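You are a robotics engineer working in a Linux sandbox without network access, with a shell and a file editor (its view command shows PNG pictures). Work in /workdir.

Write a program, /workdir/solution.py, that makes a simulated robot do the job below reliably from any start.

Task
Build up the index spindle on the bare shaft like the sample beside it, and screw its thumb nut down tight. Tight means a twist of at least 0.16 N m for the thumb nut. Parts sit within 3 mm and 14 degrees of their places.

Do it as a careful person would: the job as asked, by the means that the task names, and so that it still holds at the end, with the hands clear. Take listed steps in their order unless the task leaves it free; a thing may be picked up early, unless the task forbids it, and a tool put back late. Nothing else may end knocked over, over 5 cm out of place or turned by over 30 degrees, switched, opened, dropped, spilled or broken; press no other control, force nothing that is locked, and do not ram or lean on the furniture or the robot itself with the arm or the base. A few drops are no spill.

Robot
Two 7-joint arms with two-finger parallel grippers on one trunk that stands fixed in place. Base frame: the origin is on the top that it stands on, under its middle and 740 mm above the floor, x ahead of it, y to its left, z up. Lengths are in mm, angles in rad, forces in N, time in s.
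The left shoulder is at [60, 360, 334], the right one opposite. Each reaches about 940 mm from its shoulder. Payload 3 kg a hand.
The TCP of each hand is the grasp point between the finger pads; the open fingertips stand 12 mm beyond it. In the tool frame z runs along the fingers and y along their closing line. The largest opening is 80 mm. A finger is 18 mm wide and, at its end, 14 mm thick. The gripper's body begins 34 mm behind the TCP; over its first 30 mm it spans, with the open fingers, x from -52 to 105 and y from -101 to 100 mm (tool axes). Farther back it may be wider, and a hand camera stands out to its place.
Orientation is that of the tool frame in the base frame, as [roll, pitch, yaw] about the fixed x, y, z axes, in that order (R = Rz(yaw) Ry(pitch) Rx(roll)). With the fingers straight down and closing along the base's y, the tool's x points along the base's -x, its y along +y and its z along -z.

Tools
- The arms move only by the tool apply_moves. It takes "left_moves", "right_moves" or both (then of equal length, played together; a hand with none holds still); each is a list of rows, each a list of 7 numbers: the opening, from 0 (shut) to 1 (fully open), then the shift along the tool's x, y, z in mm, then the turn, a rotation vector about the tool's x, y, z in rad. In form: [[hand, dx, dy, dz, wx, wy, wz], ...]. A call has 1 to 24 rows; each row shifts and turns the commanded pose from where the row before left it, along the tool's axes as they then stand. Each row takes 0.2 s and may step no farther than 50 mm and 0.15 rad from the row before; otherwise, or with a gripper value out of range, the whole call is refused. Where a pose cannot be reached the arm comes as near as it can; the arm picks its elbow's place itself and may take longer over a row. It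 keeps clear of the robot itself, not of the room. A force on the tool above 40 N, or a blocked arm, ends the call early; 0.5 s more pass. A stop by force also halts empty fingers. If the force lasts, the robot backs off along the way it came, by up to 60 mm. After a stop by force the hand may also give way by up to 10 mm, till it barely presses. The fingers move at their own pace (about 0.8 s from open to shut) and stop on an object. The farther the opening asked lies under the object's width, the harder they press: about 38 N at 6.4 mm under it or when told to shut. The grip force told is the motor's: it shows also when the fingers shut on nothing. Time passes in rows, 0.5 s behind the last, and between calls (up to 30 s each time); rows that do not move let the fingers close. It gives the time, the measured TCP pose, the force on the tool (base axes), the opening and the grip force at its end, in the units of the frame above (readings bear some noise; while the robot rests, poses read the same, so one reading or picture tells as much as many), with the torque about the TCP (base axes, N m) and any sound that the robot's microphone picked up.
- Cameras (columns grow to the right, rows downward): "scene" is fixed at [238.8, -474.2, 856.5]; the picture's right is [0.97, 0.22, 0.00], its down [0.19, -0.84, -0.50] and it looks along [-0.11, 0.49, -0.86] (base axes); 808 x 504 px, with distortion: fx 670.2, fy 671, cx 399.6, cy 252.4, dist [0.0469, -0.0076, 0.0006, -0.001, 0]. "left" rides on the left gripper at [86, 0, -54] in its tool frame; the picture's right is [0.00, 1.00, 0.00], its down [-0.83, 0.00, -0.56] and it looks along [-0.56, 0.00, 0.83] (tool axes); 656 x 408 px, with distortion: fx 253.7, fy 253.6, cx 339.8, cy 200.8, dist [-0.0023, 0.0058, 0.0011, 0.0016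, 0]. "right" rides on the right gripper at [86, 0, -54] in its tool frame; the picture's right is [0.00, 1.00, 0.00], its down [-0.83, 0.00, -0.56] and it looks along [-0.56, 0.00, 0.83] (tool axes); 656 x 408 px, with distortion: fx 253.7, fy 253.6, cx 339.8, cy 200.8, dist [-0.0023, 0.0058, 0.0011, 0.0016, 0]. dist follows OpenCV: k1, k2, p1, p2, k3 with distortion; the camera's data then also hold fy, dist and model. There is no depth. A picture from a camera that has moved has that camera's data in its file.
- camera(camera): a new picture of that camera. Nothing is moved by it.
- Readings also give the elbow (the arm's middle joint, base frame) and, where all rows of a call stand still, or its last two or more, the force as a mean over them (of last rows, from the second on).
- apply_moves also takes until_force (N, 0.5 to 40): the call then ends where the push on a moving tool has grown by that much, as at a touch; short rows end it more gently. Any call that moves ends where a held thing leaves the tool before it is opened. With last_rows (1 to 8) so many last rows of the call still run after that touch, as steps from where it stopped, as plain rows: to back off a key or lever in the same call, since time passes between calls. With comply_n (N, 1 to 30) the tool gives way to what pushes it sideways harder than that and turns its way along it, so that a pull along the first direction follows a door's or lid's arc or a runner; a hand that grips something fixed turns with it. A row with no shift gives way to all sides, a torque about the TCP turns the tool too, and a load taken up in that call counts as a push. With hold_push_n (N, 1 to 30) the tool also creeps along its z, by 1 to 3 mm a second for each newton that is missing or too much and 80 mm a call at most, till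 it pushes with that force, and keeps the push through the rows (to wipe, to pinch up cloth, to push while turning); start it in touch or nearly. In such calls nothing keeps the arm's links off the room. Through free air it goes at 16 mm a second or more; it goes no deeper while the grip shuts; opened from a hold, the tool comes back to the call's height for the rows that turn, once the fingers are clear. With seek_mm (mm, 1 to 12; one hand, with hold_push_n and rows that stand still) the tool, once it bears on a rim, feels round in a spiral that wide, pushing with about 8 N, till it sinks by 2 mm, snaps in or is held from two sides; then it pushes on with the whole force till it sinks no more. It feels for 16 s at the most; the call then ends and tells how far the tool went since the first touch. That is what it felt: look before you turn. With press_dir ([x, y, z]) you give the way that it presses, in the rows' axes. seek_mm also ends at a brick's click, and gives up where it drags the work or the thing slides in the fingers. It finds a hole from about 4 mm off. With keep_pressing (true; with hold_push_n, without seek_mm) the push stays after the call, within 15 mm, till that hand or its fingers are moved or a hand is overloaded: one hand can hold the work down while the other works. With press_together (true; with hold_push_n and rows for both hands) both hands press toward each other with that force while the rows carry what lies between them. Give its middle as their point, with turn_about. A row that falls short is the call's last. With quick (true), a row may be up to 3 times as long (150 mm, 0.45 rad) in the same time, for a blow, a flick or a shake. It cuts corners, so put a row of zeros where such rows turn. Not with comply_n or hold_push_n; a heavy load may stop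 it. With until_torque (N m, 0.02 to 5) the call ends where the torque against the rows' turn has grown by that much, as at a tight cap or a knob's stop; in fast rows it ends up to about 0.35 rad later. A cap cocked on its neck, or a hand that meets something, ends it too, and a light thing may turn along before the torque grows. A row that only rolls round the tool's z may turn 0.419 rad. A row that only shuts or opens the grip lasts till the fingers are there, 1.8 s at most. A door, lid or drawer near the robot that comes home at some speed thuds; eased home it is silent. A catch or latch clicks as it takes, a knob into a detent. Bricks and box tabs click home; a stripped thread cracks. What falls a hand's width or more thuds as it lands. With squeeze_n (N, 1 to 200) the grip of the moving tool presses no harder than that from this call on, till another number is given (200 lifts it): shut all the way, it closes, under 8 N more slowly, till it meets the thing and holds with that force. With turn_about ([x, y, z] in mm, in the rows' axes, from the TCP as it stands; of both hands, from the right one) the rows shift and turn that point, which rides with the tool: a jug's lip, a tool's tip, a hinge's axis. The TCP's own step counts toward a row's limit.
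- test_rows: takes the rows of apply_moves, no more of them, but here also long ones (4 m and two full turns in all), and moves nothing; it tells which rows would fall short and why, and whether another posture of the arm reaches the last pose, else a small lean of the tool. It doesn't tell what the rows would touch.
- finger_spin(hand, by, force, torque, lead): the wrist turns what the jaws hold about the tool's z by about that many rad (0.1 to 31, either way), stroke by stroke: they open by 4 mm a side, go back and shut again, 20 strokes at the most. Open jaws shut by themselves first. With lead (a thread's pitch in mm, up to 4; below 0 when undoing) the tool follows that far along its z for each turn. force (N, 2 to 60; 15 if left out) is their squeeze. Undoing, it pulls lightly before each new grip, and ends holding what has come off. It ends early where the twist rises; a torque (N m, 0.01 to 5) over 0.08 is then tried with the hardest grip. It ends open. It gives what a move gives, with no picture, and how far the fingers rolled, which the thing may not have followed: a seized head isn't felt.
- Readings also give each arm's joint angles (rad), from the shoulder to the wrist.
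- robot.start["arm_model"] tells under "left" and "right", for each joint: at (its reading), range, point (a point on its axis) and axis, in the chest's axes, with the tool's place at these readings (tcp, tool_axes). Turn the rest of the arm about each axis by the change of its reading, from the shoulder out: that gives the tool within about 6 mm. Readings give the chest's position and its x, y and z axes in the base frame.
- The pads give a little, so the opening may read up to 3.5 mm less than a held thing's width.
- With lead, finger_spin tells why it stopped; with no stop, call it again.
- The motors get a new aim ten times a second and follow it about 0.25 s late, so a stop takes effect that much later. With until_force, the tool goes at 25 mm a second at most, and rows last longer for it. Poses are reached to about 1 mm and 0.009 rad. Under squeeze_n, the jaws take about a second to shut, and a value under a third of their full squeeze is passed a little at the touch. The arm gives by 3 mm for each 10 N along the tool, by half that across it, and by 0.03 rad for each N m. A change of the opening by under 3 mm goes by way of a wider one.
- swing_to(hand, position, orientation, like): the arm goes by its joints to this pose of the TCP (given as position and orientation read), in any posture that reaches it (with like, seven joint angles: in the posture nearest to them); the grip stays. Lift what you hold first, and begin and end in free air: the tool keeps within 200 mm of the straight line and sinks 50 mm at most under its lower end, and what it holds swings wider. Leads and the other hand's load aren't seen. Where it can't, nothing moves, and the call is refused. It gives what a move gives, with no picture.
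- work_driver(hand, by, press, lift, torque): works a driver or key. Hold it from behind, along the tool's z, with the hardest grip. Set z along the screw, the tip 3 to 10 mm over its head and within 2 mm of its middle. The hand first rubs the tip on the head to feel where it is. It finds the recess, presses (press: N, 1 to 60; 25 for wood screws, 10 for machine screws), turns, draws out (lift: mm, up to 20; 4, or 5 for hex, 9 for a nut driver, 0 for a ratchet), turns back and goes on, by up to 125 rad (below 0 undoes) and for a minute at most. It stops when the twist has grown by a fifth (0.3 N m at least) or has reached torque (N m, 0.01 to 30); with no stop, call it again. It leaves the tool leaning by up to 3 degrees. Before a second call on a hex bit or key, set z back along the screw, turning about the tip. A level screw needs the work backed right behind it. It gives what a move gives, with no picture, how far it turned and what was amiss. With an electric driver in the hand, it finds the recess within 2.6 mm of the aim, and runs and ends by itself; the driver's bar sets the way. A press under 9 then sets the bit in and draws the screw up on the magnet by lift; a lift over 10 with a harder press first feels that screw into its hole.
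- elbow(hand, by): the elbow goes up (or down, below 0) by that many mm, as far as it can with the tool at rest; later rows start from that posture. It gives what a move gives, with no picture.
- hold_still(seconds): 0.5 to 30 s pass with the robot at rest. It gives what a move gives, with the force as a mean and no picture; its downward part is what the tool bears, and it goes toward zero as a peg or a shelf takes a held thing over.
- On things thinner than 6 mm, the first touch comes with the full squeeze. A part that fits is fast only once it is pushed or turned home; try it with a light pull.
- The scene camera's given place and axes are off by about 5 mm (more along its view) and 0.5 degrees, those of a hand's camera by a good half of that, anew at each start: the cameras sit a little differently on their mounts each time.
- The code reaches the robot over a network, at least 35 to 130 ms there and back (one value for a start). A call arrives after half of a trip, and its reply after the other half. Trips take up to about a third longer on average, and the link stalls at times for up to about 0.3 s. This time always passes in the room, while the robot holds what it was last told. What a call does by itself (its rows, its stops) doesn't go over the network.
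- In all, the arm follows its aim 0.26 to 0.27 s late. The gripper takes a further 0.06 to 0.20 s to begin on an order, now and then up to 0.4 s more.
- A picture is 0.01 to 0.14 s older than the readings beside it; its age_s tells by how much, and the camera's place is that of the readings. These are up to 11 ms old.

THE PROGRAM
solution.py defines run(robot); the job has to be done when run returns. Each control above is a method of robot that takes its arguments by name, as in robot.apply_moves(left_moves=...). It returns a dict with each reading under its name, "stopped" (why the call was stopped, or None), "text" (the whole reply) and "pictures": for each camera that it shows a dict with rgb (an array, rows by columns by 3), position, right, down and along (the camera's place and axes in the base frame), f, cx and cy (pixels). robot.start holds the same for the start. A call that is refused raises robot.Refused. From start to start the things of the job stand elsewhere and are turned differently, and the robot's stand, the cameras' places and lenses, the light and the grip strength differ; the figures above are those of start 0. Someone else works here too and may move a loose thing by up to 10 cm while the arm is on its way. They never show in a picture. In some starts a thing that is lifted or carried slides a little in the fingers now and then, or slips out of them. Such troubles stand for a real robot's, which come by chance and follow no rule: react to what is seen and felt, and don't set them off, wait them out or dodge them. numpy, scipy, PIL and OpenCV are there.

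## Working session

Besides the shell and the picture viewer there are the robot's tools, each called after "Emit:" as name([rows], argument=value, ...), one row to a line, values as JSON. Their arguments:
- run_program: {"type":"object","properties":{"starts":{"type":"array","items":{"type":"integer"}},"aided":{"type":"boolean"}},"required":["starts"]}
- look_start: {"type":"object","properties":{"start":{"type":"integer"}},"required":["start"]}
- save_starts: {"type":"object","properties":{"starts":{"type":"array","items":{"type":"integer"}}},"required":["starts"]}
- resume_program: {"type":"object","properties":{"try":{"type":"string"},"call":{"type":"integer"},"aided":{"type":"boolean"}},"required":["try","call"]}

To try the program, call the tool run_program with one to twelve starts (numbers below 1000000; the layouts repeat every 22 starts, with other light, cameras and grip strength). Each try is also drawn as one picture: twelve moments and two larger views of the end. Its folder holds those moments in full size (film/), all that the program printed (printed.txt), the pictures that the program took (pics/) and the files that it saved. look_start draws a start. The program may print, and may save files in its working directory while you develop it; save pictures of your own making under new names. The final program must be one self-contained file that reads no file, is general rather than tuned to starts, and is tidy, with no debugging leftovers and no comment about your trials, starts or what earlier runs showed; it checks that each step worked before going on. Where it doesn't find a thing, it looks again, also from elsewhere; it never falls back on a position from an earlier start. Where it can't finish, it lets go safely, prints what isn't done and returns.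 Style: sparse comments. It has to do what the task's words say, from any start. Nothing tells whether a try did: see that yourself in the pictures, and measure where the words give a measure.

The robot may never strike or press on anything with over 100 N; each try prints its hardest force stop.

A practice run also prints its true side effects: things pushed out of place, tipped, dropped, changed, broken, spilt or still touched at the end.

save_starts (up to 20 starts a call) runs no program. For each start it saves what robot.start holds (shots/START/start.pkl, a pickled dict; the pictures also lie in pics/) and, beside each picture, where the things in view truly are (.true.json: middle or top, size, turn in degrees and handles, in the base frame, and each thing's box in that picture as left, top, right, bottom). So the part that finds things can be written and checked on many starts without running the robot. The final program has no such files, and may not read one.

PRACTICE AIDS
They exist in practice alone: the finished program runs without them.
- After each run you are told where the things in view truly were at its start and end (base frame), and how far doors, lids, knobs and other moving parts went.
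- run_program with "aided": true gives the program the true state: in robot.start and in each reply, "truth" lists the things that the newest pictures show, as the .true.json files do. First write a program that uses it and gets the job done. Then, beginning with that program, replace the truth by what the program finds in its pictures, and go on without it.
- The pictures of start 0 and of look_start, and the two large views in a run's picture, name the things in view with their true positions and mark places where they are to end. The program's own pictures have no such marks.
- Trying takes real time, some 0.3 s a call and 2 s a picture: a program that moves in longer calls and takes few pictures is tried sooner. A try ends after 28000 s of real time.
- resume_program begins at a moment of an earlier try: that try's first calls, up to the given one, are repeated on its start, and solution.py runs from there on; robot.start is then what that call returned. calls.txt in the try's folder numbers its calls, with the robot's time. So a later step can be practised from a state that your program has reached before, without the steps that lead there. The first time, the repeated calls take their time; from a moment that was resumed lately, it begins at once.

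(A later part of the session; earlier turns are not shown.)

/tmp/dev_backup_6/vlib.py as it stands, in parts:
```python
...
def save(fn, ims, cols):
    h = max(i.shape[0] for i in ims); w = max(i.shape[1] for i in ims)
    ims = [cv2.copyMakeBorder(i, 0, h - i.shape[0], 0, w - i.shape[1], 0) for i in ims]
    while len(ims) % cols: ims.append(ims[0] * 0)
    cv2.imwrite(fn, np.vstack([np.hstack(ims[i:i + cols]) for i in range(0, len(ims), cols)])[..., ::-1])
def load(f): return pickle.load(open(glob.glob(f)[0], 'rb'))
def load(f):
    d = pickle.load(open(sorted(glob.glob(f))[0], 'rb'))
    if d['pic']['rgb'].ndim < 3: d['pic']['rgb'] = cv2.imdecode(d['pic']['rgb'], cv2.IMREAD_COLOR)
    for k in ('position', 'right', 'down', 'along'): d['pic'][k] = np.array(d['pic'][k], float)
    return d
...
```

Emit:
run_program(starts=[131,132,133,134,135,136,137,138,139,140,141,142])

```text
start 131: the program ran to its end; ended at 651 s after 386 calls; force stops 0; side effects: none; picture: runs/044_start131/film.png
truly, at the start (base frame, mm): toothed pulley middle [292.0, 65.0, 10.0], turned 138.0 degrees; slotted disc middle [191.0, -25.0, 7.0], turned 131.0 degrees; shaft spacer middle [56.0, 228.0, 7.0], turned 83.0 degrees; sensor flag middle [295.0, 198.0, 7.0], turned 112.0 degrees; thumb nut middle [114.0, -182.0, 7.0], turned -63.0 degrees; spindle base middle [155.0, 100.0, 56.0], turned -90.0 degrees
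truly, at the end (base frame, mm): toothed pulley middle [155.0, 100.0, 46.0], turned -92.0 degrees; slotted disc middle [155.0, 100.0, 63.0], turned -92.0 degrees; shaft spacer middle [155.0, 100.0, 77.0], turned 122.0 degrees; sensor flag middle [163.0, 100.0, 90.0], turned -93.0 degrees; thumb nut middle [155.0, 100.0, 105.0], turned -56.0 degrees; spindle base middle [155.0, 100.0, 56.0], turned -90.0 degrees
The spindle is built and its thumb nut is tight.

start 132: the program ran to its end; ended at 593 s after 350 calls; force stops 0; side effects: none; picture: runs/044_start132/film.png
truly, at the start (base frame, mm): toothed pulley middle [57.0, -216.0, 10.0], turned -58.0 degrees; slotted disc middle [145.0, -199.0, 7.0], turned -67.0 degrees; shaft spacer middle [285.0, 166.0, 7.0], turned 31.0 degrees; sensor flag middle [96.0, 197.0, 7.0], turned 161.0 degrees; thumb nut middle [199.0, 137.0, 7.0], turned 13.0 degrees; spindle base middle [155.0, 0.0, 56.0], turned -90.0 degrees
truly, at the end (base frame, mm): toothed pulley middle [155.0, 0.0, 46.0], turned -93.0 degrees; slotted disc middle [155.0, 0.0, 63.0], turned -91.0 degrees; shaft spacer middle [155.0, 0.0, 77.0], turned 111.0 degrees; sensor flag middle [163.0, 0.0, 90.0], turned -90.0 degrees; thumb nut middle [155.0, 0.0, 105.0], turned 21.0 degrees; spindle base middle [155.0, 0.0, 56.0], turned -90.0 degrees
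The spindle is built and its thumb nut is tight.

start 133: the program ran to its end; ended at 626 s after 361 calls; force stops 0; side effects: none; picture: runs/044_start133/film.png
truly, at the start (base frame, mm): toothed pulley middle [235.0, 69.0, 10.0], turned 19.0 degrees; slotted disc middle [347.0, -16.0, 7.0], turned 33.0 degrees; shaft spacer middle [187.0, -174.0, 7.0], turned -140.0 degrees; sensor flag middle [159.0, 214.0, 7.0], turned -68.0 degrees; thumb nut middle [130.0, -229.0, 7.0], turned 86.0 degrees; spindle base middle [155.0, 0.0, 56.0], turned -90.0 degrees
truly, at the end (base frame, mm): toothed pulley middle [153.0, 2.0, 46.0], turned -95.0 degrees; slotted disc middle [153.0, 2.0, 63.0], turned -95.0 degrees; shaft spacer middle [153.0, 2.0, 77.0], turned -143.0 degrees; sensor flag middle [161.0, 2.0, 90.0], turned -93.0 degrees; thumb nut middle [153.0, 2.0, 105.0], turned 86.0 degrees; spindle base middle [153.0, 2.0, 56.0], turned -93.0 degrees
The spindle is built and its thumb nut is tight.

start 134: the program ran to its end; ended at 588 s after 346 calls; force stops 0; side effects: none; picture: runs/044_start134/film.png
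truly, at the start (base frame, mm): toothed pulley middle [221.0, -146.0, 10.0], turned 48.0 degrees; slotted disc middle [269.0, 90.0, 7.0], turned 66.0 degrees; shaft spacer middle [144.0, 191.0, 7.0], turned 148.0 degrees; sensor flag middle [201.0, 182.0, 7.0], turned -84.0 degrees; thumb nut middle [290.0, -41.0, 7.0], turned 3.0 degrees; spindle base middle [155.0, 50.0, 56.0], turned -90.0 degrees
truly, at the end (base frame, mm): toothed pulley middle [154.0, 50.0, 46.0], turned -92.0 degrees; slotted disc middle [154.0, 50.0, 63.0], turned -90.0 degrees; shaft spacer middle [155.0, 49.0, 77.0], turned 150.0 degrees; sensor flag middle [162.0, 50.0, 90.0], turned -90.0 degrees; thumb nut middle [155.0, 50.0, 105.0], turned 13.0 degrees; spindle base middle [155.0, 50.0, 56.0], turned -90.0 degrees
The spindle is built and its thumb nut is tight.

start 135: the program ran to its end; ended at 851 s after 453 calls; force stops 0; side effects: none; picture: runs/044_start135/film.png
truly, at the start (base frame, mm): toothed pulley middle [221.0, -138.0, 10.0], turned 60.0 degrees; slotted disc middle [178.0, -212.0, 7.0], turned 89.0 degrees; shaft spacer middle [174.0, 244.0, 7.0], turned 160.0 degrees; sensor flag middle [41.0, 146.0, 7.0], turned 148.0 degrees; thumb nut middle [313.0, 43.0, 7.0], turned 121.0 degrees; spindle base middle [155.0, 100.0, 56.0], turned -90.0 degrees
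truly, at the end (base frame, mm): toothed pulley middle [155.0, 100.0, 46.0], turned -92.0 degrees; slotted disc middle [154.0, 100.0, 63.0], turned -90.0 degrees; shaft spacer middle [155.0, 100.0, 77.0], turned 156.0 degrees; sensor flag middle [163.0, 100.0, 90.0], turned -91.0 degrees; thumb nut middle [155.0, 100.0, 105.0], turned 141.0 degrees; spindle base middle [155.0, 100.0, 56.0], turned -90.0 degrees
The spindle is built and its thumb nut is tight.

start 136: the program ran to its end; ended at 558 s after 333 calls; force stops 0; side effects: none; picture: runs/044_start136/film.png
truly, at the start (base frame, mm): toothed pulley middle [162.0, 201.0, 10.0], turned -155.0 degrees; slotted disc middle [157.0, -146.0, 7.0], turned 127.0 degrees; shaft spacer middle [119.0, -11.0, 7.0], turned 54.0 degrees; sensor flag middle [254.0, 131.0, 7.0], turned 64.0 degrees; thumb nut middle [320.0, -44.0, 7.0], turned 131.0 degrees; spindle base middle [155.0, 100.0, 56.0], turned -90.0 degrees
truly, at the end (base frame, mm): toothed pulley middle [155.0, 100.0, 46.0], turned -92.0 degrees; slotted disc middle [155.0, 100.0, 63.0], turned -92.0 degrees; shaft spacer middle [155.0, 100.0, 77.0], turned 54.0 degrees; sensor flag middle [163.0, 100.0, 90.0], turned -90.0 degrees; thumb nut middle [155.0, 100.0, 105.0], turned -140.0 degrees; spindle base middle [155.0, 100.0, 56.0], turned -90.0 degrees
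The spindle is built and its thumb nut is tight.

start 137: the program ran to its end; ended at 852 s after 460 calls; force stops 0; side effects: none; picture: runs/044_start137/film.png
truly, at the start (base frame, mm): toothed pulley middle [310.0, -59.0, 10.0], turned 65.0 degrees; slotted disc middle [112.0, -129.0, 7.0], turned -115.0 degrees; shaft spacer middle [162.0, 255.0, 7.0], turned 71.0 degrees; sensor flag middle [-2.0, 180.0, 7.0], turned 135.0 degrees; thumb nut middle [30.0, -165.0, 7.0], turned -174.0 degrees; spindle base middle [155.0, 0.0, 56.0], turned -90.0 degrees
truly, at the end (base frame, mm): toothed pulley middle [155.0, 0.0, 46.0], turned -92.0 degrees; slotted disc middle [155.0, 0.0, 63.0], turned -95.0 degrees; shaft spacer middle [155.0, 0.0, 77.0], turned -9.0 degrees; sensor flag middle [162.0, -1.0, 90.0], turned -99.0 degrees; thumb nut middle [155.0, 0.0, 105.0], turned -166.0 degrees; spindle base middle [155.0, 0.0, 56.0], turned -90.0 degrees
The spindle is built and its thumb nut is tight.

start 138: the program ran to its end; ended at 704 s after 392 calls; force stops 0; side effects: none; picture: runs/044_start138/film.png
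truly, at the start (base frame, mm): slotted disc middle [261.0, 2.0, 7.0], turned -18.0 degrees; shaft spacer middle [15.0, 212.0, 7.0], turned -134.0 degrees; sensor flag middle [78.0, 214.0, 7.0], turned -102.0 degrees; thumb nut middle [54.0, -192.0, 7.0], turned 73.0 degrees; spindle base middle [155.0, 100.0, 56.0], turned -90.0 degrees
truly, at the end (base frame, mm): toothed pulley middle [155.0, 100.0, 46.0], turned -92.0 degrees; slotted disc middle [155.0, 100.0, 63.0], turned -89.0 degrees; shaft spacer middle [155.0, 100.0, 77.0], turned -174.0 degrees; sensor flag middle [163.0, 100.0, 90.0], turned -89.0 degrees; thumb nut middle [155.0, 100.0, 105.0], turned -119.0 degrees; spindle base middle [155.0, 100.0, 56.0], turned -90.0 degrees
The spindle is built and its thumb nut is tight.

start 139: the program ran to its end; ended at 603 s after 339 calls; force stops 0; side effects: none; picture: runs/044_start139/film.png
truly, at the start (base frame, mm): toothed pulley middle [241.0, -227.0, 10.0], turned 47.0 degrees; slotted disc middle [298.0, 21.0, 7.0], turned -7.0 degrees; shaft spacer middle [227.0, 143.0, 7.0], turned -38.0 degrees; sensor flag middle [62.0, 161.0, 7.0], turned -84.0 degrees; thumb nut middle [136.0, 115.0, 7.0], turned -175.0 degrees; spindle base middle [155.0, 0.0, 56.0], turned -90.0 degrees
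truly, at the end (base frame, mm): toothed pulley middle [155.0, 0.0, 46.0], turned -91.0 degrees; slotted disc middle [155.0, 0.0, 63.0], turned -91.0 degrees; shaft spacer middle [155.0, 0.0, 77.0], turned -40.0 degrees; sensor flag middle [162.0, 0.0, 90.0], turned -92.0 degrees; thumb nut middle [155.0, 0.0, 105.0], turned -170.0 degrees; spindle base middle [155.0, 0.0, 56.0], turned -90.0 degrees
The spindle is built and its thumb nut is tight.

start 140: the program ran to its end; ended at 638 s after 391 calls; force stops 0; side effects: none; picture: runs/044_start140/film.png
truly, at the start (base frame, mm): toothed pulley middle [94.0, -120.0, 10.0], turned -66.0 degrees; slotted disc middle [73.0, -214.0, 7.0], turned -99.0 degrees; shaft spacer middle [124.0, 149.0, 7.0], turned -12.0 degrees; sensor flag middle [278.0, 17.0, 7.0], turned -117.0 degrees; thumb nut middle [190.0, -197.0, 7.0], turned -41.0 degrees; spindle base middle [155.0, 0.0, 56.0], turned -90.0 degrees
truly, at the end (base frame, mm): toothed pulley middle [155.0, 0.0, 46.0], turned -91.0 degrees; slotted disc middle [155.0, 0.0, 63.0], turned -91.0 degrees; shaft spacer middle [155.0, 0.0, 77.0], turned -91.0 degrees; sensor flag middle [163.0, 0.0, 90.0], turned -91.0 degrees; thumb nut middle [155.0, 0.0, 105.0], turned -36.0 degrees; spindle base middle [155.0, 0.0, 56.0], turned -90.0 degrees
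The spindle is built and its thumb nut is tight.

start 141: the program ran to its end; ended at 636 s after 354 calls; force stops 0; side effects: none; picture: runs/044_start141/film.png
truly, at the start (base frame, mm): toothed pulley middle [128.0, 197.0, 10.0], turned -130.0 degrees; slotted disc middle [104.0, -209.0, 7.0], turned -14.0 degrees; shaft spacer middle [245.0, 150.0, 7.0], turned 57.0 degrees; sensor flag middle [266.0, 39.0, 7.0], turned -89.0 degrees; thumb nut middle [302.0, -20.0, 7.0], turned -113.0 degrees; spindle base middle [155.0, 0.0, 56.0], turned -90.0 degrees
truly, at the end (base frame, mm): toothed pulley middle [155.0, 0.0, 46.0], turned -94.0 degrees; slotted disc middle [154.0, 0.0, 63.0], turned -90.0 degrees; shaft spacer middle [154.0, -1.0, 77.0], turned 56.0 degrees; sensor flag middle [162.0, 0.0, 90.0], turned -91.0 degrees; thumb nut middle [155.0, 0.0, 105.0], turned -107.0 degrees; spindle base middle [155.0, 0.0, 56.0], turned -90.0 degrees
The spindle is built and its thumb nut is tight.

start 142: the program ran to its end; ended at 635 s after 363 calls; force stops 0; side effects: none; picture: runs/044_start142/film.png
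truly, at the start (base frame, mm): toothed pulley middle [179.0, -30.0, 10.0], turned -64.0 degrees; slotted disc middle [41.0, -167.0, 7.0], turned 56.0 degrees; shaft spacer middle [341.0, 83.0, 7.0], turned 62.0 degrees; sensor flag middle [74.0, 210.0, 7.0], turned -2.0 degrees; thumb nut middle [297.0, 23.0, 7.0], turned -9.0 degrees; spindle base middle [155.0, 100.0, 56.0], turned -90.0 degrees
truly, at the end (base frame, mm): toothed pulley middle [155.0, 100.0, 46.0], turned -92.0 degrees; slotted disc middle [154.0, 100.0, 63.0], turned -95.0 degrees; shaft spacer middle [155.0, 100.0, 77.0], turned 141.0 degrees; sensor flag middle [162.0, 100.0, 90.0], turned -90.0 degrees; thumb nut middle [155.0, 100.0, 105.0], turned 81.0 degrees; spindle base middle [155.0, 100.0, 56.0], turned -90.0 degrees
The spindle is built and its thumb nut is tight.
```

View /workdir/runs/044_start137/film.png

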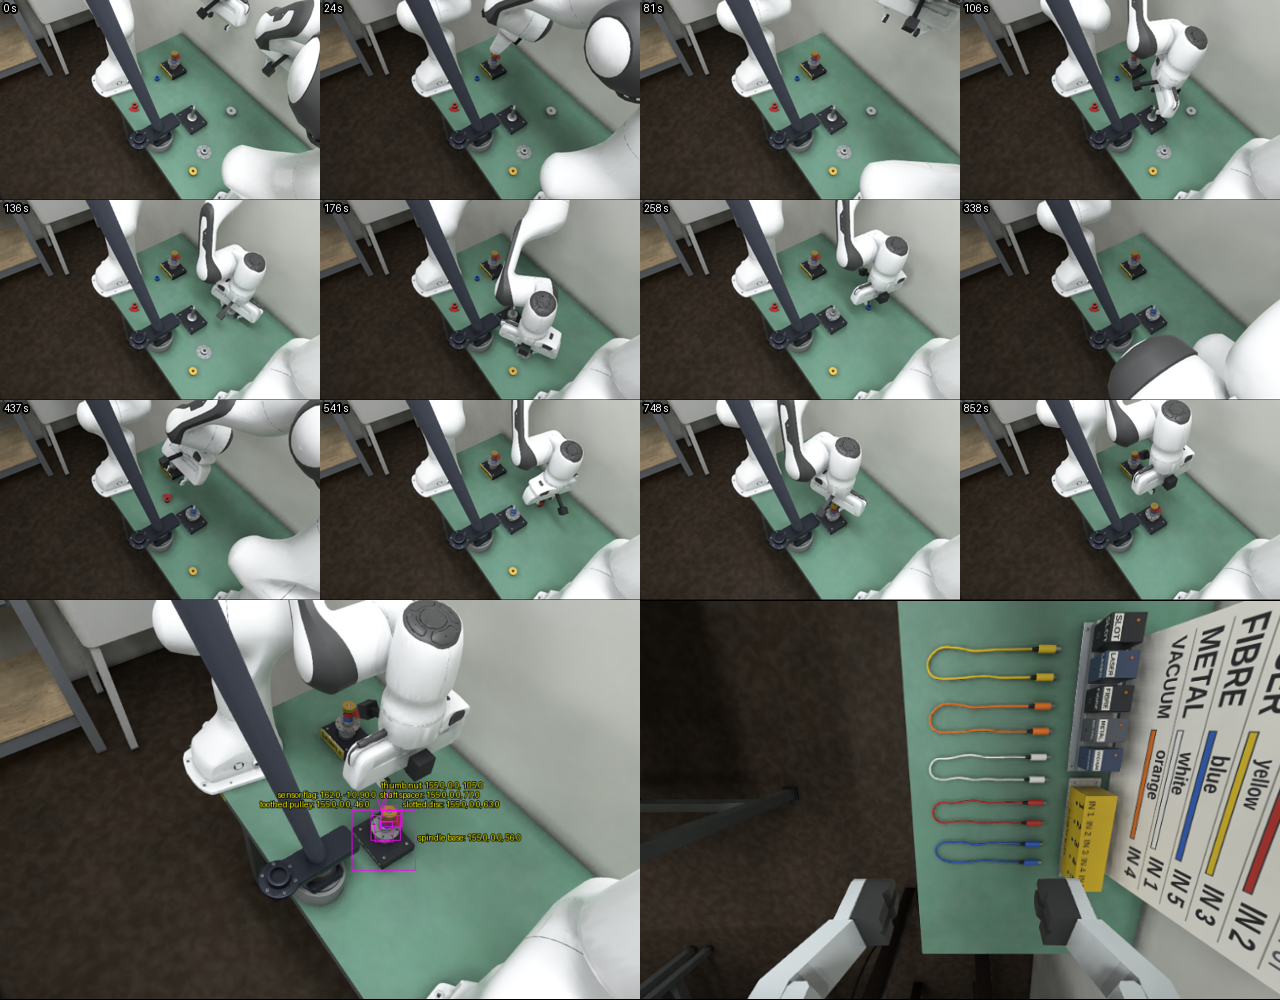

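```bash
cd /workdir; head -30 runs/044_start137/calls.txt; echo ...; tail -30 runs/044_start137/calls.txt; grep -n "def " solution.py | sed -n 1,200p
```

```text
1 1.1 s hold_still
2 1.2 s camera
3 2.4 s hold_still
4 2.5 s camera
5 5.2 s swing_to
6 7.2 s swing_to
7 9.1 s swing_to
8 11.0 s swing_to
9 12.6 s swing_to
10 13.7 s hold_still
11 13.7 s camera
12 16.0 s swing_to
13 17.1 s hold_still
14 17.2 s camera
15 19.3 s swing_to
16 20.3 s hold_still
17 20.4 s camera
18 23.5 s apply_moves
19 25.7 s swing_to
20 26.8 s hold_still
21 26.9 s camera
22 29.0 s swing_to
23 30.9 s swing_to
24 32.0 s hold_still
25 32.1 s camera
26 35.1 s swing_to
27 36.2 s hold_still
28 36.3 s camera
29 39.2 s swing_to
30 40.3 s hold_still
...
431 822.7 s apply_moves
432 823.9 s apply_moves
433 824.9 s apply_moves
434 825.9 s apply_moves
435 826.9 s apply_moves
436 827.8 s apply_moves
437 828.9 s apply_moves
438 829.9 s apply_moves
439 830.9 s apply_moves
440 831.9 s apply_moves
441 832.9 s apply_moves
442 833.9 s apply_moves
443 834.9 s apply_moves
444 835.9 s apply_moves
445 836.9 s apply_moves
446 837.9 s apply_moves
447 838.9 s apply_moves
448 839.9 s apply_moves
449 840.9 s apply_moves
450 841.9 s apply_moves
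451 842.9 s apply_moves
452 844.5 s apply_moves
453 845.7 s apply_moves
454 846.7 s apply_moves
455 847.8 s hold_still
456 847.9 s camera
457 849.6 s apply_moves
458 850.6 s apply_moves
459 851.4 s apply_moves
460 852.4 s apply_moves
36:def rot(axis, angle):
46:def wrap(angle):
50:def rotvec(R):
54:def turned(vector):
58:def compose(a, b):
62:def relative(a, b):
67:def tool_axes(yaw, pitch=0.0):
72:def forward(hand, q):
85:def tool_pose(hand, q):
90:def limit_room(q):
94:def postures(hand, p, R, step=0.05):
120:def follow(hand, q, p, R, rounds=4):
137:def ball_row(a, b, n, radius):
167:def hand_balls(opening):
172:def arm_balls(hand, q):
177:def to_post(c, x, y, radius, top, half=(0, 0), yaw=0.0, bottom=-1e3):
187:def to_box(c, low, high):
192:def between_balls(a, ra, b, rb):
200:    def __init__(self, hand, other_q, wall, things, opening):
206:    def cell(self, c):
211:    def hand_room(self, p, R):
217:    def arm_room(self, q):
234:    def travel_room(self, q):
240:def joint_distance(a, b):
244:def plan_path(space, start, goal, rng, margin):
249:    def free_part(a, b):
255:    def sample():
268:    def grow(tree, target):
317:    def given(cls, picture, tool):
325:    def __init__(self, picture, mount, tool, opening=None):
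340:    def camera(self):
344:    def pixels(self, points):
349:    def cover(self, image, points):
357:    def colours(self):
365:    def shows(self, colour):
368:    def edge_match(self, pixels, normals, blur):
384:def sample(image, pixels):
395:def ring(radius, z, angles):
399:def surface(solids, step, rise):
410:    def __init__(self, solids, bore, flat=None, slots=None, waist=0.0):
438:    def add(self, line, first, second):
443:    def seen_from(self, eye):
461:    def outline(self, view, at, R):
472:    def evidence(self, views, at, R, blur=0):
481:    def score(self, views, at, R, blur=0):
485:    def clearness(self, views, pose):
489:    def moved(self, pose, by):
493:    def refine(self, views, pose, spread, reaches=(3, 2, 1.5, 1.2, 1, 1, 1, 1)):
510:    def best(self, views, at, R, spread, blur, count):
523:    def best_turn(self, views, pose):
529:    def search(self, views, spot, levels, rng, tipped):
547:def grid(low, high, z, step):
552:def bench_grid(z, step):
556:def placed(points, place):
560:def screw_likeness(view, points):
570:def find_plates(views):
586:def screw_pixels(view, plate, reach):
599:def adjust(views, plate, reach, mount=None):
606:    def misses(x):
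616:def find_wall(views):
625:def spots_of(view, mask, radius):
634:def trace(poses, step=20.0, turn=0.12):
644:def plain_postures(hand, p, R):
653:def twist(q):
657:def is_parked(q):
664:def rate(space, poses, q=None, merit=AMPLE, least=1.0):
713:    def centre(self):
717:    def upright(self):
721:    def flat(self):
724:    def cloud(self, pose=None):
728:    def rule_out(self, plan):
731:    def failures(self, hand):
735:    def seated(self, plate):
738:    def posts(self, pose=None):
749:def spindle_parts():
758:def stack(parts):
765:def backed(pose, by=HOVER):
769:def at_height(pose, z):
773:def yaw_of(R):
785:    def upright(cls, part, R, shift=0.0, rise=0.0, slant=1.0):
791:    def around(cls, part, R, across, deep):
797:    def aligned(cls, part, R, across, deep):
806:    def opening(self):
810:    def pitch(self):
813:    def way_out(self, part):
821:    def held(self, part):
824:    def between_fingers(self, part):
830:    def bite(self, part):
837:    def tip_height(self, part):
841:    def following(self, part, before):
854:    def bite(self, part):
864:    def beside(cls, part, R, across, deep, aside):
868:    def bite(self, part):
873:def release_height(part, held, pitch):
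879:def righting(part, held):
894:def drop_height(part, held, pitch):
914:    def __init__(self, wall):
919:    def things(self, without=None, shaft=True):
931:    def move_spindle(self, place):
939:    def space(self, hand, opening, without=None, shaft=True):
942:    def on_shaft(self, part):
945:    def is_home(self, part):
950:    def levels(self, spot):
955:    def has_room(self, part, pose):
967:    def lookalikes(self, part):
979:    def free_spots(self, part):
992:    def onto_shaft(self, part, held, flat):
998:    def endings(self, part, grasp, goal):
1013:    def ways(self, part, hand, grasp, goal, least, q=None):
1032:    def carrying_ways(self, part, plan, q):
1038:        def is_free(pose):
1053:    def usual_grasps(self, part, joints):
1066:    def hand_room(self, part, grasps):
1077:    def breed(self, part, make, low, high, drawback=lambda grasp: 0.0):
1094:    def tight_grasps(self, part):
1099:    def tipped_grasps(self, part, goal, make):
1101:        def drawback(grasp):
1110:    def raking_grasps(self, part):
1115:    def choose(self, part, joints, options, enough):
1129:    def plan(self, part, joints):
1143:    def spinning_postures(self, spot, joints):
1166:    def __init__(self, robot, bench):
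1171:    def call(self, control, **arguments):
1176:    def play(self, hand, rows, **options):
1180:    def read(self, hand, name):
1183:    def joints(self, hand):
1186:    def all_joints(self):
1189:    def pose(self, hand):
1192:    def miss(self, hand, pose):
1196:    def rows(self, hand, poses):
1200:    def can_follow(self, hand, poses):
1204:    def move(self, hand, pose, step=25.0, **options):
1212:    def roll(self, hand, angle, step, sink=0.0, **options):
1218:    def grip(self, hand, opening, squeeze=200, **options):
1223:    def swing(self, space, q):
1235:    def space(self, hand):
1238:    def travel(self, hand, goal):
1251:    def make_way(self, hand):
1257:    def visit(self, hand, poses):
1274:def viewing_poses(x, y, distance, pitch, yaws=AROUND):
1279:def colour_share(part, view, pose):
1284:def fit_of(part, views, pose, blur=0):
1291:    def __init__(self, arms, bench):
1294:    def look(self, hand):
1300:    def look_from(self, hand, *choices):
1304:    def survey(self):
1330:    def calibrate(self, hand, earlier=()):
1346:    def read_sample(self, views):
1354:        def likeness(order):
1364:    def check_spindle(self, view):
1375:    def find_spindle(self, hand):
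1383:    def spots(self, part, view):
1391:    def rested(self, part, view, pose):
1404:    def recognise(self, part, view, spot, tipped):
1415:    def confirm(self, part, view):
1425:    def credit(self, part, view, pose):
1429:    def notice(self, part, views, tipped=False):
1441:    def notice_on_shaft(self, part, view):
1455:    def inspect(self, part, hand):
1462:    def find(self, part, hand):
1478:    def in_grip(self, part, view):
1484:    def in_hand(self, part, view, held):
1508:    def __init__(self, robot):
1514:    def build(self):
1520:    def fit(self, part):
1539:    def approach(self, part):
1572:    def way_for(self, part, plan):
1580:    def take(self, part, plan):
1593:    def carry(self, hand, pose, step=20.0, **options):
1602:    def deliver(self, part, plan, held, way):
1625:    def set_down(self, part, plan, held, down):
1635:    def lower(self, part, hand, held, start, end, nudge=(0, 0, 0)):
1648:    def thread(self, part, hand, held):
1660:    def start_nut(self, nut, hand, held):
1670:    def let_go(self, hand, opening):
1677:    def tighten(self):
1683:    def work_nut(self, action):
1693:    def reach_nut(self):
1709:    def spin(self, hand):
1724:    def pull_tight(self, hand):
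1736:    def withdraw(self):
1745:def run(robot):
```

```bash
cd /workdir; sed -n 1160,1272p solution.py; sed -n 1288,1303p solution.py; sed -n 1455,1755p solution.py
```

```text
    """The job can't go on."""


class Arms:
    """The robot's controls and its latest readings."""

    def __init__(self, robot, bench):
        self.robot, self.bench, self.readings = robot, bench, dict(robot.start)
        self.opening = {hand: 80.0 for hand in HANDS}
        self.hand = "right"  # the one at work

    def call(self, control, **arguments):
        reply = getattr(self.robot, control)(**arguments)
        self.readings.update(reply)
        return reply

    def play(self, hand, rows, **options):
        """Moves a hand by the rows; false if it was stopped."""
        return not self.call("apply_moves", **{f"{hand}_moves": rows}, **options)["stopped"]

    def read(self, hand, name):
        return np.array(self.readings[f"{hand}_{name}"], float)

    def joints(self, hand):
        return self.read(hand, "joint angles")

    def all_joints(self):
        return {hand: self.joints(hand) for hand in HANDS}

    def pose(self, hand):
        return self.read(hand, "position"), Rotation.from_euler("xyz", self.read(hand, "orientation")).as_matrix()

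    def miss(self, hand, pose):
        p, R = self.pose(hand)
        return np.linalg.norm(p - pose[0]) + 50 * np.linalg.norm(rotvec(R.T @ pose[1]))

    def rows(self, hand, poses):
        return [[self.opening[hand] / 80, *(A.T @ (b - a)).tolist(), *rotvec(A.T @ B).tolist()]
                for (a, A), (b, B) in zip(poses, poses[1:])]

    def can_follow(self, hand, poses):
        rows = self.rows(hand, [self.pose(hand)] + poses)
        return "fall short" not in self.robot.test_rows(**{f"{hand}_moves": rows})["text"]

    def move(self, hand, pose, step=25.0, **options):
        """Goes straight to the pose; false if it was stopped or fell short."""
        rows = self.rows(hand, trace([self.pose(hand), pose], step))
        for n in range(0, len(rows), 24):
            if not self.play(hand, rows[n:n + 24], **options):
                return False
        return self.miss(hand, pose) < 6

    def roll(self, hand, angle, step, sink=0.0, **options):
        """Goes forward by `sink` and then turns about the tool's z; false if it was stopped."""
        n, opening = int(np.ceil(abs(angle) / step)), self.opening[hand] / 80
        rows = [[opening, 0, 0, sink, 0, 0, 0]] * (sink > 0) + [[opening, 0, 0, 0, 0, 0, angle / n]] * n
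        return self.play(hand, rows, **options)

    def grip(self, hand, opening, squeeze=200, **options):
        self.opening[hand] = opening = float(min(opening, 80))
        self.play(hand, [[opening / 80, 0, 0, 0, 0, 0, 0]] * 3, squeeze_n=squeeze, **options)
        return self.read(hand, "grip_width")

    def swing(self, space, q):
        """Goes by the joints to a posture, or else straight to its pose if that way is free."""
        hand, now = space.hand, self.joints(space.hand)
        p, R = tool_pose(hand, q)
        try:
            stopped = self.call("swing_to", hand=hand, position=p.tolist(), like=q.tolist(),
                                orientation=Rotation.from_matrix(R).as_euler("xyz").tolist())["stopped"]
        except self.robot.Refused:
            free = joint_distance(now, q) < NEAR or rate(space, [self.pose(hand), (p, R)], now[None])[2][0] > 0
            stopped = not (free and self.move(hand, (p, R)))
        return not stopped and joint_distance(self.joints(hand), q) < NEAR

    def space(self, hand):
        return Space(hand, self.joints(OTHER[hand]), self.bench.wall, self.bench.things(), self.opening[hand])

    def travel(self, hand, goal):
        """Brings an empty hand to a posture, or at least to its pose, round everything that is known."""
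        space = self.space(hand)
        for stride, margin in ((500, 22), (250, 22), (250, 15), (120, 15)):
            path = plan_path(space, self.joints(hand), goal, self.bench.rng, margin)
            if path is None:
                continue
            stops = [q for a, b in zip(path, path[1:])
                     for q in np.linspace(a, b, int(joint_distance(a, b) / stride) + 2)[1:]]
            if all(self.swing(space, q) for q in stops) or self.miss(hand, tool_pose(hand, goal)) < 6:
                return True
        return False

    def make_way(self, hand):
        """Parks the other arm, so that this one can work."""
        if not (is_parked(self.joints(OTHER[hand])) or self.travel(OTHER[hand], PARK)):
            raise Stuck(f"the {OTHER[hand]} arm didn't get out of the way")
        self.hand = hand

    def visit(self, hand, poses):
        """Brings an empty hand to that one of the poses which is near and roomy."""
        q = np.concatenate([plain_postures(hand, *pose) for pose in poses])
        room = self.bench.space(hand, self.opening[hand]).travel_room(q).min(1) if len(q) else np.empty(0)
        order = np.argsort(500 * twist(q) + joint_distance(q, self.joints(hand)) - 30 * np.minimum(room, 30))
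        order = order[room[order] > 10]
        if len(order):
            self.make_way(hand)
        return any(self.travel(hand, q[k]) for k in order[:16:15])


# ---------------------------------------------------------------- looking

CLEAR = 0.58
AROUND = np.radians(np.arange(0, 360, 30))

class Eyes:
    """Takes pictures with the hands' cameras and enters what they show in the model of the bench."""

    def __init__(self, arms, bench):
        self.arms, self.bench, self.mounts, self.calibrated = arms, bench, {}, set()

    def look(self, hand):
        self.arms.call("hold_still", seconds=0.5)
        picture, tool = self.arms.robot.camera(camera=hand)["pictures"][hand], self.arms.pose(hand)
        mount = self.mounts.setdefault(hand, Mount.given(picture, tool))
        return View(picture, mount, tool, self.arms.read(hand, "grip_width"))

    def look_from(self, hand, *choices):
        """A view from one pose of each choice that the hand gets to."""
        return [self.look(hand) for poses in choices if self.arms.visit(hand, poses)]

    def inspect(self, part, hand):
        """Looks down on the spindle; true if the part is where it belongs."""
        view, part.pose = self.look(hand), None
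        if not self.check_spindle(view):
            self.find_spindle(hand)
        return self.notice_on_shaft(part, view) and self.bench.is_home(part)

    def find(self, part, hand):
        """Looks for a part, first near the hand and then all over the bench."""
        bench, here = self.bench, self.arms.pose(hand)[0][:2]
        targets = sorted(product((40, 180, 320), (-270, -90, 90, 270)), key=lambda spot: np.linalg.norm(spot - here))
        stations = [(here, 280, 0.45), (bench.spindle[:2], 230, 0.0)] + [(target, 260, 0.45) for target in targets]
        stations += [(target, 220, 0.0) for target in targets + [(320, -420), (320, 420)]]
        for target, distance, pitch in stations:
            for looking in (hand, OTHER[hand]):
                views = self.look_from(looking, viewing_poses(*target, distance, pitch))
                if views:
                    hand = looking
                    break
            if any(self.notice(part, [view], True) or self.notice_on_shaft(part, view) for view in views):
                return
        raise Stuck(f"the {part.name} wasn't found")

    def in_grip(self, part, view):
        """The pose in the tool's frame of a part that has just been gripped where it lay."""
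        known, seen = (relative(view.tool, pose) for pose in (part.pose, part.shape.refine([view], part.pose, UPRIGHT)))
        at, R = seen if abs(seen[0][0] - known[0][0]) > 3 else known
        return at - (0, (at + R[:, 2] * part.shape.height / 2)[1], 0), R

    def in_hand(self, part, view, held):
        """How the part sits in the fingers by now: only turned a little, unless it has clearly slid."""
        before = compose(view.tool, held)
        closing, axis = view.tool[1][:, 1], before[1][:, 2]
        freedoms = np.array([[*4 * UP, 0, 0, 0], [0, 0, 0, *0.06 * closing], [0, 0, 0, *0.06 * axis]])
        now = part.shape.refine([view], before, freedoms, (4, 3, 3, 2, 2, 1.5, 1.2, 1, 1, 1, 1))
        turn = rotvec(before[1].T @ now[1])
        if abs(now[0][2] - before[0][2]) + 20 * np.hypot(*turn[:2]) > 2.5:
            return relative(view.tool, now)
        return held[0], held[1] @ rot(2, turn[2])


# ---------------------------------------------------------------- the job

TWIST, TORQUE_NOISE = 0.185, 0.02
NUDGES = [(0, 0, 0), (0, 0, 0), (0, 0, 0.1), (0, 0, -0.1), (1.2, 0, 0), (-1.2, 0, 0), (0, 1.2, 0), (0, -1.2, 0),
          (0, 0, 0.2), (0, 0, -0.2), (2.5, 0, 0), (-2.5, 0, 0), (0, 2.5, 0), (0, -2.5, 0)]


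class Slipped(Exception):
    """The part has left the fingers."""


class Job:
    def __init__(self, robot):
        self.bench = Bench(wall=max(robot.start[f"{hand}_position"][0] for hand in HANDS) + 30)
        self.arms = Arms(robot, self.bench)
        self.eyes = Eyes(self.arms, self.bench)
        self.tight = False

    def build(self):
        self.eyes.survey()
        for part in self.bench.parts:
            self.fit(part)
        self.tighten()

    def fit(self, part):
        """Brings a part onto the shaft, whatever happens to it on the way."""
        for _ in range(60):
            if part.pose is None:
                self.eyes.find(part, self.arms.hand)
            if self.bench.is_home(part):
                part.fitted = True
                return
            plan = self.approach(part)
            way = plan and self.way_for(part, plan)
            held = way and self.take(part, plan)
            if held:
                try:
                    self.deliver(part, plan, held, way)
                except Slipped:
                    self.let_go(plan.hand, plan.grasp.opening)
                    part.pose = None
        raise Stuck(f"the {part.name} didn't get onto the shaft")

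    def approach(self, part):
        """Brings a hand over the part. Gives the plan that suits what is seen from there, if there is one."""
        arms, bench, eyes = self.arms, self.bench, self.eyes
        plan = bench.plan(part, arms.all_joints())
        if plan is None:
            part.pose, part.failed, part.dead_ends = None, (), part.dead_ends + 1
            if part.dead_ends > 5:
                raise Stuck(f"the {part.name} lies where neither hand can take it")
            return None
        hand, before = plan.hand, part.pose
        if hand not in eyes.calibrated:
            eyes.calibrate(hand)
        arms.make_way(hand)
        arms.grip(hand, plan.grasp.opening)
        if not (arms.travel(hand, plan.joints) and arms.move(hand, plan.grasp.way_out(part)[1])):
            return part.rule_out(plan)
        view = eyes.look(hand)
        for other in bench.parts:
            if other is not part and not other.fitted:
                eyes.notice(other, [view])
        if not (eyes.notice_on_shaft(part, view) if bench.on_shaft(part) else eyes.notice(part, [view], True)):
            part.rule_out(plan)
            part.pose = None
            return None
        grasp = plan.grasp.following(part, before)
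        if grasp is None:
            return None
        for goal in range(plan.goal, -1, -1):
            ways = list(bench.ways(part, hand, grasp, goal, np.clip(plan.merit - 6, 1, 8), arms.joints(hand)[None]))
            if ways:
                return max(ways, key=lambda way: way.merit)
        return part.rule_out(plan)

    def way_for(self, part, plan):
        """A way to carry the part that the arm can really follow, if there is one."""
        at, hover, _ = plan.grasp.way_out(part)
        for way in self.bench.carrying_ways(part, plan, self.arms.joints(plan.hand)):
            if self.arms.can_follow(plan.hand, [hover, at, *way, plan.down]):
                return way
        return part.rule_out(plan)

    def take(self, part, plan):
        """Grips the part. Gives its pose in the tool's frame, or None with the hand back above it."""
        arms, hand, grasp = self.arms, plan.hand, plan.grasp
        at, hover, _ = grasp.way_out(part)
        halfway = 0.5 * (at[0] + hover[0]), at[1]
        if arms.move(hand, hover) and arms.move(hand, halfway) and arms.move(hand, at, 3, until_force=8):
            width = arms.grip(hand, 0) + 1.3
            if abs(width - grasp.width) < 3 or plan.goal == ASIDE and width > 8:
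                return self.eyes.in_grip(part, self.eyes.look(hand)) if plan.goal == SHAFT else grasp.held(part)
            arms.grip(hand, grasp.opening)
        arms.move(hand, hover)
        return part.rule_out(plan)

    def carry(self, hand, pose, step=20.0, **options):
        """A move with a part in the hand."""
        width = self.arms.read(hand, "grip_width")
        arrived = self.arms.move(hand, pose, step, **options)
        emptied = self.arms.read(hand, "grip_width") < min(width - 5, 15)
        if emptied or "left the tool" in (self.arms.readings["stopped"] or ""):
            raise Slipped
        return arrived

    def deliver(self, part, plan, held, way):
        """Takes the gripped part to its goal, or else back to where it was."""
        hand, passed, in_sight = plan.hand, plan.grasp.way_out(part)[:1], True
        while way and self.carry(hand, way[0]):
            passed.append(way.pop(0))
        if not way and plan.goal != SHAFT:
            part.set_downs += 1
            return self.set_down(part, plan, held, plan.down)
        if not way:
            view = self.eyes.look(hand)
            held = self.eyes.in_hand(part, view, held)
            in_sight = self.eyes.check_spindle(view)
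            if in_sight and (self.start_nut if part is self.bench.nut else self.thread)(part, hand, held):
                self.let_go(hand, plan.grasp.opening)
                return self.eyes.inspect(part, hand)
            self.carry(hand, at_height(self.arms.pose(hand), plan.over[0][2]), 8)
        for pose in passed[:0:-1]:
            self.carry(hand, pose)
        part.rule_out(plan)
        self.set_down(part, plan, held, passed[0])
        if not in_sight:
            self.eyes.find_spindle(hand)

    def set_down(self, part, plan, held, down):
        arms, hand = self.arms, plan.hand
        self.carry(hand, at_height(down, down[0][2] + 12), until_force=10)
        self.carry(hand, at_height(down, down[0][2] - 1.5), 1.3, until_force=4)
        part.pose = compose(arms.pose(hand), held)
        arms.grip(hand, plan.grasp.opening)
        arms.move(hand, backed(arms.pose(hand)), 15)
        if not self.eyes.notice(part, [self.eyes.look(hand)], True):
            part.pose = None

    def lower(self, part, hand, held, start, end, nudge=(0, 0, 0)):
        """Takes the held part down the shaft between two heights; gives the height that its underside gets to."""
        axis = compose(self.arms.pose(hand), held)[1][:, 0]
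        flat = self.bench.spindle[2] + nudge[2] if part.shape.keyed else np.arctan2(axis[1], axis[0])
        p, R = self.bench.onto_shaft(part, held, flat)[0]
        p = p + R @ (*nudge[:2], 0) - CARRY * UP
        # The flat leaves the thread less room on its side of the bore.
        aside = ring(0.8 * part.shape.keyed * (start > TIP), 0, flat)
        self.carry(hand, at_height(self.arms.pose(hand), p[2] + start))
        self.carry(hand, (p + aside + start * UP, R))
        self.carry(hand, (p + end * UP, R), 1.2, until_force=8)
        return compose(self.arms.pose(hand), held)[0][2]

    def thread(self, part, hand, held):
        """Slides a sleeve over the shaft's shoulder, trying round where it catches; false if it doesn't go on."""
        height = TIP
        for nudge in NUDGES:
            height = self.lower(part, hand, held, height + 3, SHOULDER_TOP - 9, nudge)
            if height < SHOULDER_TOP - 5:
                pose = self.arms.pose(hand)
                lowest = max(pose[0][2] - height + part.seat + 1, PALM_LIMIT)
                self.carry(hand, at_height(pose, lowest), 2.5, until_force=10)
                return True
        return False

    def start_nut(self, nut, hand, held):
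        """Sets the nut on the start of its thread; false if it doesn't go on."""
        for _ in range(3):
            if self.lower(nut, hand, held, TIP + 3, TIP - 7.5) > TIP - 4:
                downward = -self.arms.pose(hand)[1][2]
                self.arms.play(hand, [[0] * 7] * 2, hold_push_n=8, seek_mm=4, press_dir=downward.tolist())
            if compose(self.arms.pose(hand), held)[0][2] < TIP - 4:
                return True
        return False

    def let_go(self, hand, opening):
        """Opens the hand and takes it up clear of the shaft."""
        self.arms.grip(hand, opening)
        clear = backed(self.arms.pose(hand), 20)
        self.arms.move(hand, clear, 10)
        self.arms.move(hand, at_height(clear, max(clear[0][2], TIP + 45)))

    def tighten(self):
        """Spins the nut down to its seat and then pulls it tight."""
        if not any(self.work_nut(self.spin) and self.work_nut(self.pull_tight) for _ in range(5)):
            raise Stuck("the thumb nut didn't come tight")
        self.tight = True

    def work_nut(self, action):
        """Does something with a hand round the nut; true if that went well and the nut then shows on its seat."""
        hand, nut = self.reach_nut(), self.bench.nut
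        done = action(hand)
        self.let_go(hand, NUT_OPENING)
        if not self.eyes.inspect(nut, hand):
            nut.fitted = False
            self.fit(nut)
        return done and nut.pose[0][2] < nut.seat + 2

    def reach_nut(self):
        """Puts an open hand round the nut, upright and with room to roll."""
        arms, bench = self.arms, self.bench
        lift = (bench.nut.pose[0][2] + 15) * UP
        for hand, q in bench.spinning_postures((*bench.spindle[:2], 0) + lift, arms.all_joints())[:8]:
            if hand not in self.eyes.calibrated:
                self.eyes.calibrate(hand)
            arms.make_way(hand)
            arms.grip(hand, NUT_OPENING)
            at = (*bench.spindle[:2], 0) + lift, tool_pose(hand, q)[1]
            if arms.travel(hand, q) and arms.can_follow(hand, [at, (at[0], at[1] @ rot(2, -STROKE))]):
                if arms.move(hand, backed(at, 20)) and arms.move(hand, at, 3, until_force=8):
                    return hand
                self.let_go(hand, NUT_OPENING)
        raise Stuck("no hand got round the thumb nut")

    def spin(self, hand):
        """Spins the nut on with a light grip that gives way sideways, to spare the base; true once it bears."""
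        arms, nut, lead = self.arms, self.bench.nut, PITCH * STROKE / (2 * np.pi)
        (p, R), posture = arms.pose(hand), arms.joints(hand)
        for n in range(1, int((nut.pose[0][2] - nut.seat) / lead) + 8):
            if not arms.roll(hand, -STROKE, 0.41):
                break
            arms.grip(hand, 0, squeeze=12)
            if not arms.roll(hand, STROKE, 0.31, until_torque=0.08, comply_n=1.5):
                return True
            arms.grip(hand, NUT_OPENING)
            # Follows the nut down, and takes back the elbow, which wanders toward the post as the hand rolls.
            arms.swing(arms.space(hand), follow(hand, posture, p - n * lead * UP, R))
        return False

    def pull_tight(self, hand):
        """Turns the nut in small steps, pressing down on it; true once the twist is reached beyond the noise."""
        arms, twists = self.arms, []
        arms.roll(hand, -STROKE / 2, 0.41)
        arms.grip(hand, 0, comply_n=1.5)
        while len(twists) < 24:
            arms.roll(hand, 0.036, 0.02, sink=0 if twists else 2.5)
            twists.append(arms.read(hand, "torque")[2])
            if any(np.mean(twists[-n:]) - 3.5 * TORQUE_NOISE / np.sqrt(n) > TWIST for n in range(1, len(twists) + 1)):
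                return True
        return False

    def withdraw(self):
        """Sets down what may still be held and leaves the hand open, well above the work."""
        arms, hand = self.arms, self.arms.hand
        if arms.opening[hand] == 0 and arms.read(hand, "grip_width") > 5:
            arms.move(hand, at_height(arms.pose(hand), 15), 5, until_force=5)
        self.let_go(hand, max(arms.opening[hand], arms.read(hand, "grip_width") + 16 * (arms.opening[hand] == 0)))
        arms.move(hand, at_height(arms.pose(hand), max(arms.pose(hand)[0][2], 220)))


def run(robot):
    job = Job(robot)
    try:
        job.build()
    except Exception as trouble:
        print(f"Stopped: {trouble}.")
    with suppress(robot.Refused):
        job.withdraw()
    undone = [f"the {part.name} isn't on the shaft" for part in job.bench.parts if not part.fitted]
    undone += ["the thumb nut isn't tight"] * (not job.tight)
    print(f"Not done: {', '.join(undone)}." if undone else "The spindle is built and its thumb nut is tight.")
```

```bash
cd /workdir; ls runs/044_start137/pics | head -20; ls runs/044_start137/pics | wc -l; f=$(ls runs/044_start137/pics/*.json | sed -n 12p); cat $f; echo; ls runs/044_start137/film; awk '{print $4}' runs/044_start137/calls.txt | sort | uniq -c
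```

```text
000_left.json
000_left.png
000_right.json
000_right.png
000_scene.json
000_scene.png
002_left.json
002_left.png
004_right.json
004_right.png
013_right.json
013_right.png
017_right.json
017_right.png
020_right.json
020_right.png
025_right.json
025_right.png
030_right.json
030_right.png
104
{"position": [195.3, 73.1, 313.9], "right": [0.8773, -0.4799, -0.0022], "down": [-0.3956, -0.7257, 0.5629], "along": [-0.2717, -0.493, -0.8266], "f": 253.7, "cx": 339.8, "cy": 200.8, "fy": 253.6, "dist": [-0.0023, 0.0058, 0.0011, 0.0016, 0], "model": "radial", "age_s": 0.033}
00_0s.png
01_24s.png
02_81s.png
03_106s.png
04_136s.png
05_176s.png
06_258s.png
07_338s.png
08_437s.png
09_541s.png
10_748s.png
11_852s.png
    247 apply_moves
     49 camera
     49 hold_still
    103 swing_to
     12 test_rows
```

```bash
cd /workdir; cat > /tmp/seq.py <<'EOF'
import glob, json, os, numpy as np, sys
r=np.array([0,1,0.]); d=np.array([-0.83,0,-0.56]); a=np.array([-0.56,0,0.83])
M=np.c_[r,d,a]
for run in sorted(glob.glob('runs/04[34]_start*')):
    out=[]
    for f in sorted(glob.glob(run+'/pics/*.json')):
        b=os.path.basename(f)
        if b.startswith('000') or 'true' in b: continue
        c=json.load(open(f))
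        R=np.c_[c['right'],c['down'],c['along']]@np.linalg.inv(M)
        p=np.array(c['position'])-R@np.array([86,0,-54.])
        out.append((b[:-5],p))
    low=[i for i,(b,p) in enumerate(out) if p[2]<28]
    tests=sum('test_rows' in l for l in open(run+'/calls.txt'))
    s=[]
    for i in low:
        n=out[i+1]
        ok=abs(n[1][0]-155)<25 and min(abs(n[1][1]-y) for y in (0,50,100,-50))<25 and 115<n[1][2]<175
        s.append(out[i][0]+('' if ok else '!%s->%s%s'%(np.round(out[i][1]).astype(int),n[0],np.round(n[1]).astype(int))))
    print(run[-3:],'pics',len(out),'tests',tests,'grips',len(low),' '.join(s))
EOF
python3 /tmp/seq.py
```

```text
119 pics 38 tests 8 grips 5 058_right 145_left 190_right 219_right 247_right
120 pics 41 tests 9 grips 5 061_right 163_left 211_right 265_right 293_right
121 pics 38 tests 7 grips 5 105_left 136_left 165_left 211_right 256_left
122 pics 41 tests 8 grips 6 105_left![ 311 -246   21]->114_left[ 246 -137  192] 128_left 168_left 198_left 247_right 276_right
123 pics 38 tests 8 grips 5 096_left 163_right 211_left 256_right 284_right
124 pics 40 tests 9 grips 5 093_right 162_left 227_right 255_right 287_right
125 pics 40 tests 9 grips 5 060_right 165_right 245_right 274_right 301_right
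126 pics 40 tests 9 grips 5 093_left 163_right 193_right 240_right 287_left
127 pics 40 tests 8 grips 5 153_right 188_right 219_right 247_right 289_left
128 pics 44 tests 10 grips 6 106_left![ 298 -338   19]->115_left[ 250 -192  192] 131_left 166_left 210_right 263_right 328_left
129 pics 42 tests 10 grips 5 086_right 147_right 180_right 210_right 304_right
130 pics 41 tests 9 grips 5 142_right 177_right 236_right 268_right 297_right
131 pics 43 tests 10 grips 6 057_right![292  64  21]->068_right[223  93 192] 083_right 114_right 171_right 201_right 296_right
132 pics 38 tests 8 grips 5 121_left 151_left 198_right 228_right 256_right
133 pics 37 tests 7 grips 5 063_right 131_left 162_left 210_right 259_left
134 pics 38 tests 8 grips 5 121_left 154_left 198_right 227_right 255_right
135 pics 48 tests 12 grips 6 137_right 219_right 272_right 321_right 349_right![314  43  16]->359_right[262  63 192] 371_right
136 pics 36 tests 7 grips 5 058_right 129_left 181_right 210_right 240_right
137 pics 49 tests 12 grips 6 093_left 124_left 176_left 250_right![109 104  19]->258_right[140 101 192] 331_left 359_left
138 pics 42 tests 10 grips 5 060_right 092_right 151_right 203_right 300_right
139 pics 36 tests 7 grips 5 093_left 125_left 176_right 205_right 235_right
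140 pics 41 tests 9 grips 6 094_left 146_left 192_right 222_right![269  20  17]->229_right[264  31 192] 242_right 287_left
141 pics 39 tests 8 grips 5 061_right 151_left 200_right 229_right 262_right
142 pics 40 tests 9 grips 5 061_right 165_right 195_right 248_right 277_right
```

```bash
cd /workdir; cat > /tmp/seq2.py <<'EOF'
import glob, json, os, numpy as np
from PIL import Image, ImageDraw
r=np.array([0,1,0.]); d=np.array([-0.83,0,-0.56]); a=np.array([-0.56,0,0.83])
M=np.c_[r,d,a]
rows=[]
for run in sorted(glob.glob('runs/04[34]_start*')):
    out=[]
    for f in sorted(glob.glob(run+'/pics/*.json')):
        b=os.path.basename(f)
        if b.startswith('000') or 'true' in b: continue
        c=json.load(open(f))
        R=np.c_[c['right'],c['down'],c['along']]@np.linalg.inv(M)
        out.append((b[:-5],np.array(c['position'])-R@np.array([86,0,-54.])))
    finds=[i for i,(b,p) in enumerate(out) if abs(p[2]-192)<2.5 and int(b[:3])>45]
    print(run[-3:],[(out[i-1][0],np.round(out[i-1][1]).astype(int).tolist(),out[i][0]) for i in finds])
    for i in finds: rows.append((run,out[i-1][0],out[i][0]))
W,H=328,204
sheet=Image.new('RGB',(4*W,((len(rows)+1)//2)*H))
for k,(run,a_,b_) in enumerate(rows):
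    for j,n in enumerate((a_,b_)):
        im=Image.open(f'{run}/pics/{n}.png').convert('RGB').resize((W,H))
        ImageDraw.Draw(im).text((3,3),run[-3:]+' '+n,fill='yellow')
        sheet.paste(im,(((k%2)*2+j)*W,(k//2)*H))
sheet.save('/tmp/slips.png')
EOF
python3 /tmp/seq2.py
```

```text
119 []
120 []
121 [('085_left', [197, -199, 70], '091_left')]
122 [('105_left', [311, -246, 21], '114_left')]
123 []
124 []
125 []
126 []
127 [('091_left', [70, -131, 71], '096_left')]
128 [('106_left', [298, -338, 19], '115_left')]
129 []
130 []
131 [('057_right', [292, 64, 21], '068_right')]
132 []
133 []
134 []
135 [('177_left', [178, -212, 67], '193_left'), ('349_right', [314, 43, 16], '359_right')]
136 []
137 [('222_right', [56, 136, 64], '237_right'), ('250_right', [109, 104, 19], '258_right'), ('303_left', [295, -20, 68], '318_left')]
138 []
139 []
140 [('117_left', [75, -200, 68], '132_left'), ('222_right', [269, 20, 17], '229_right')]
141 []
142 []
```

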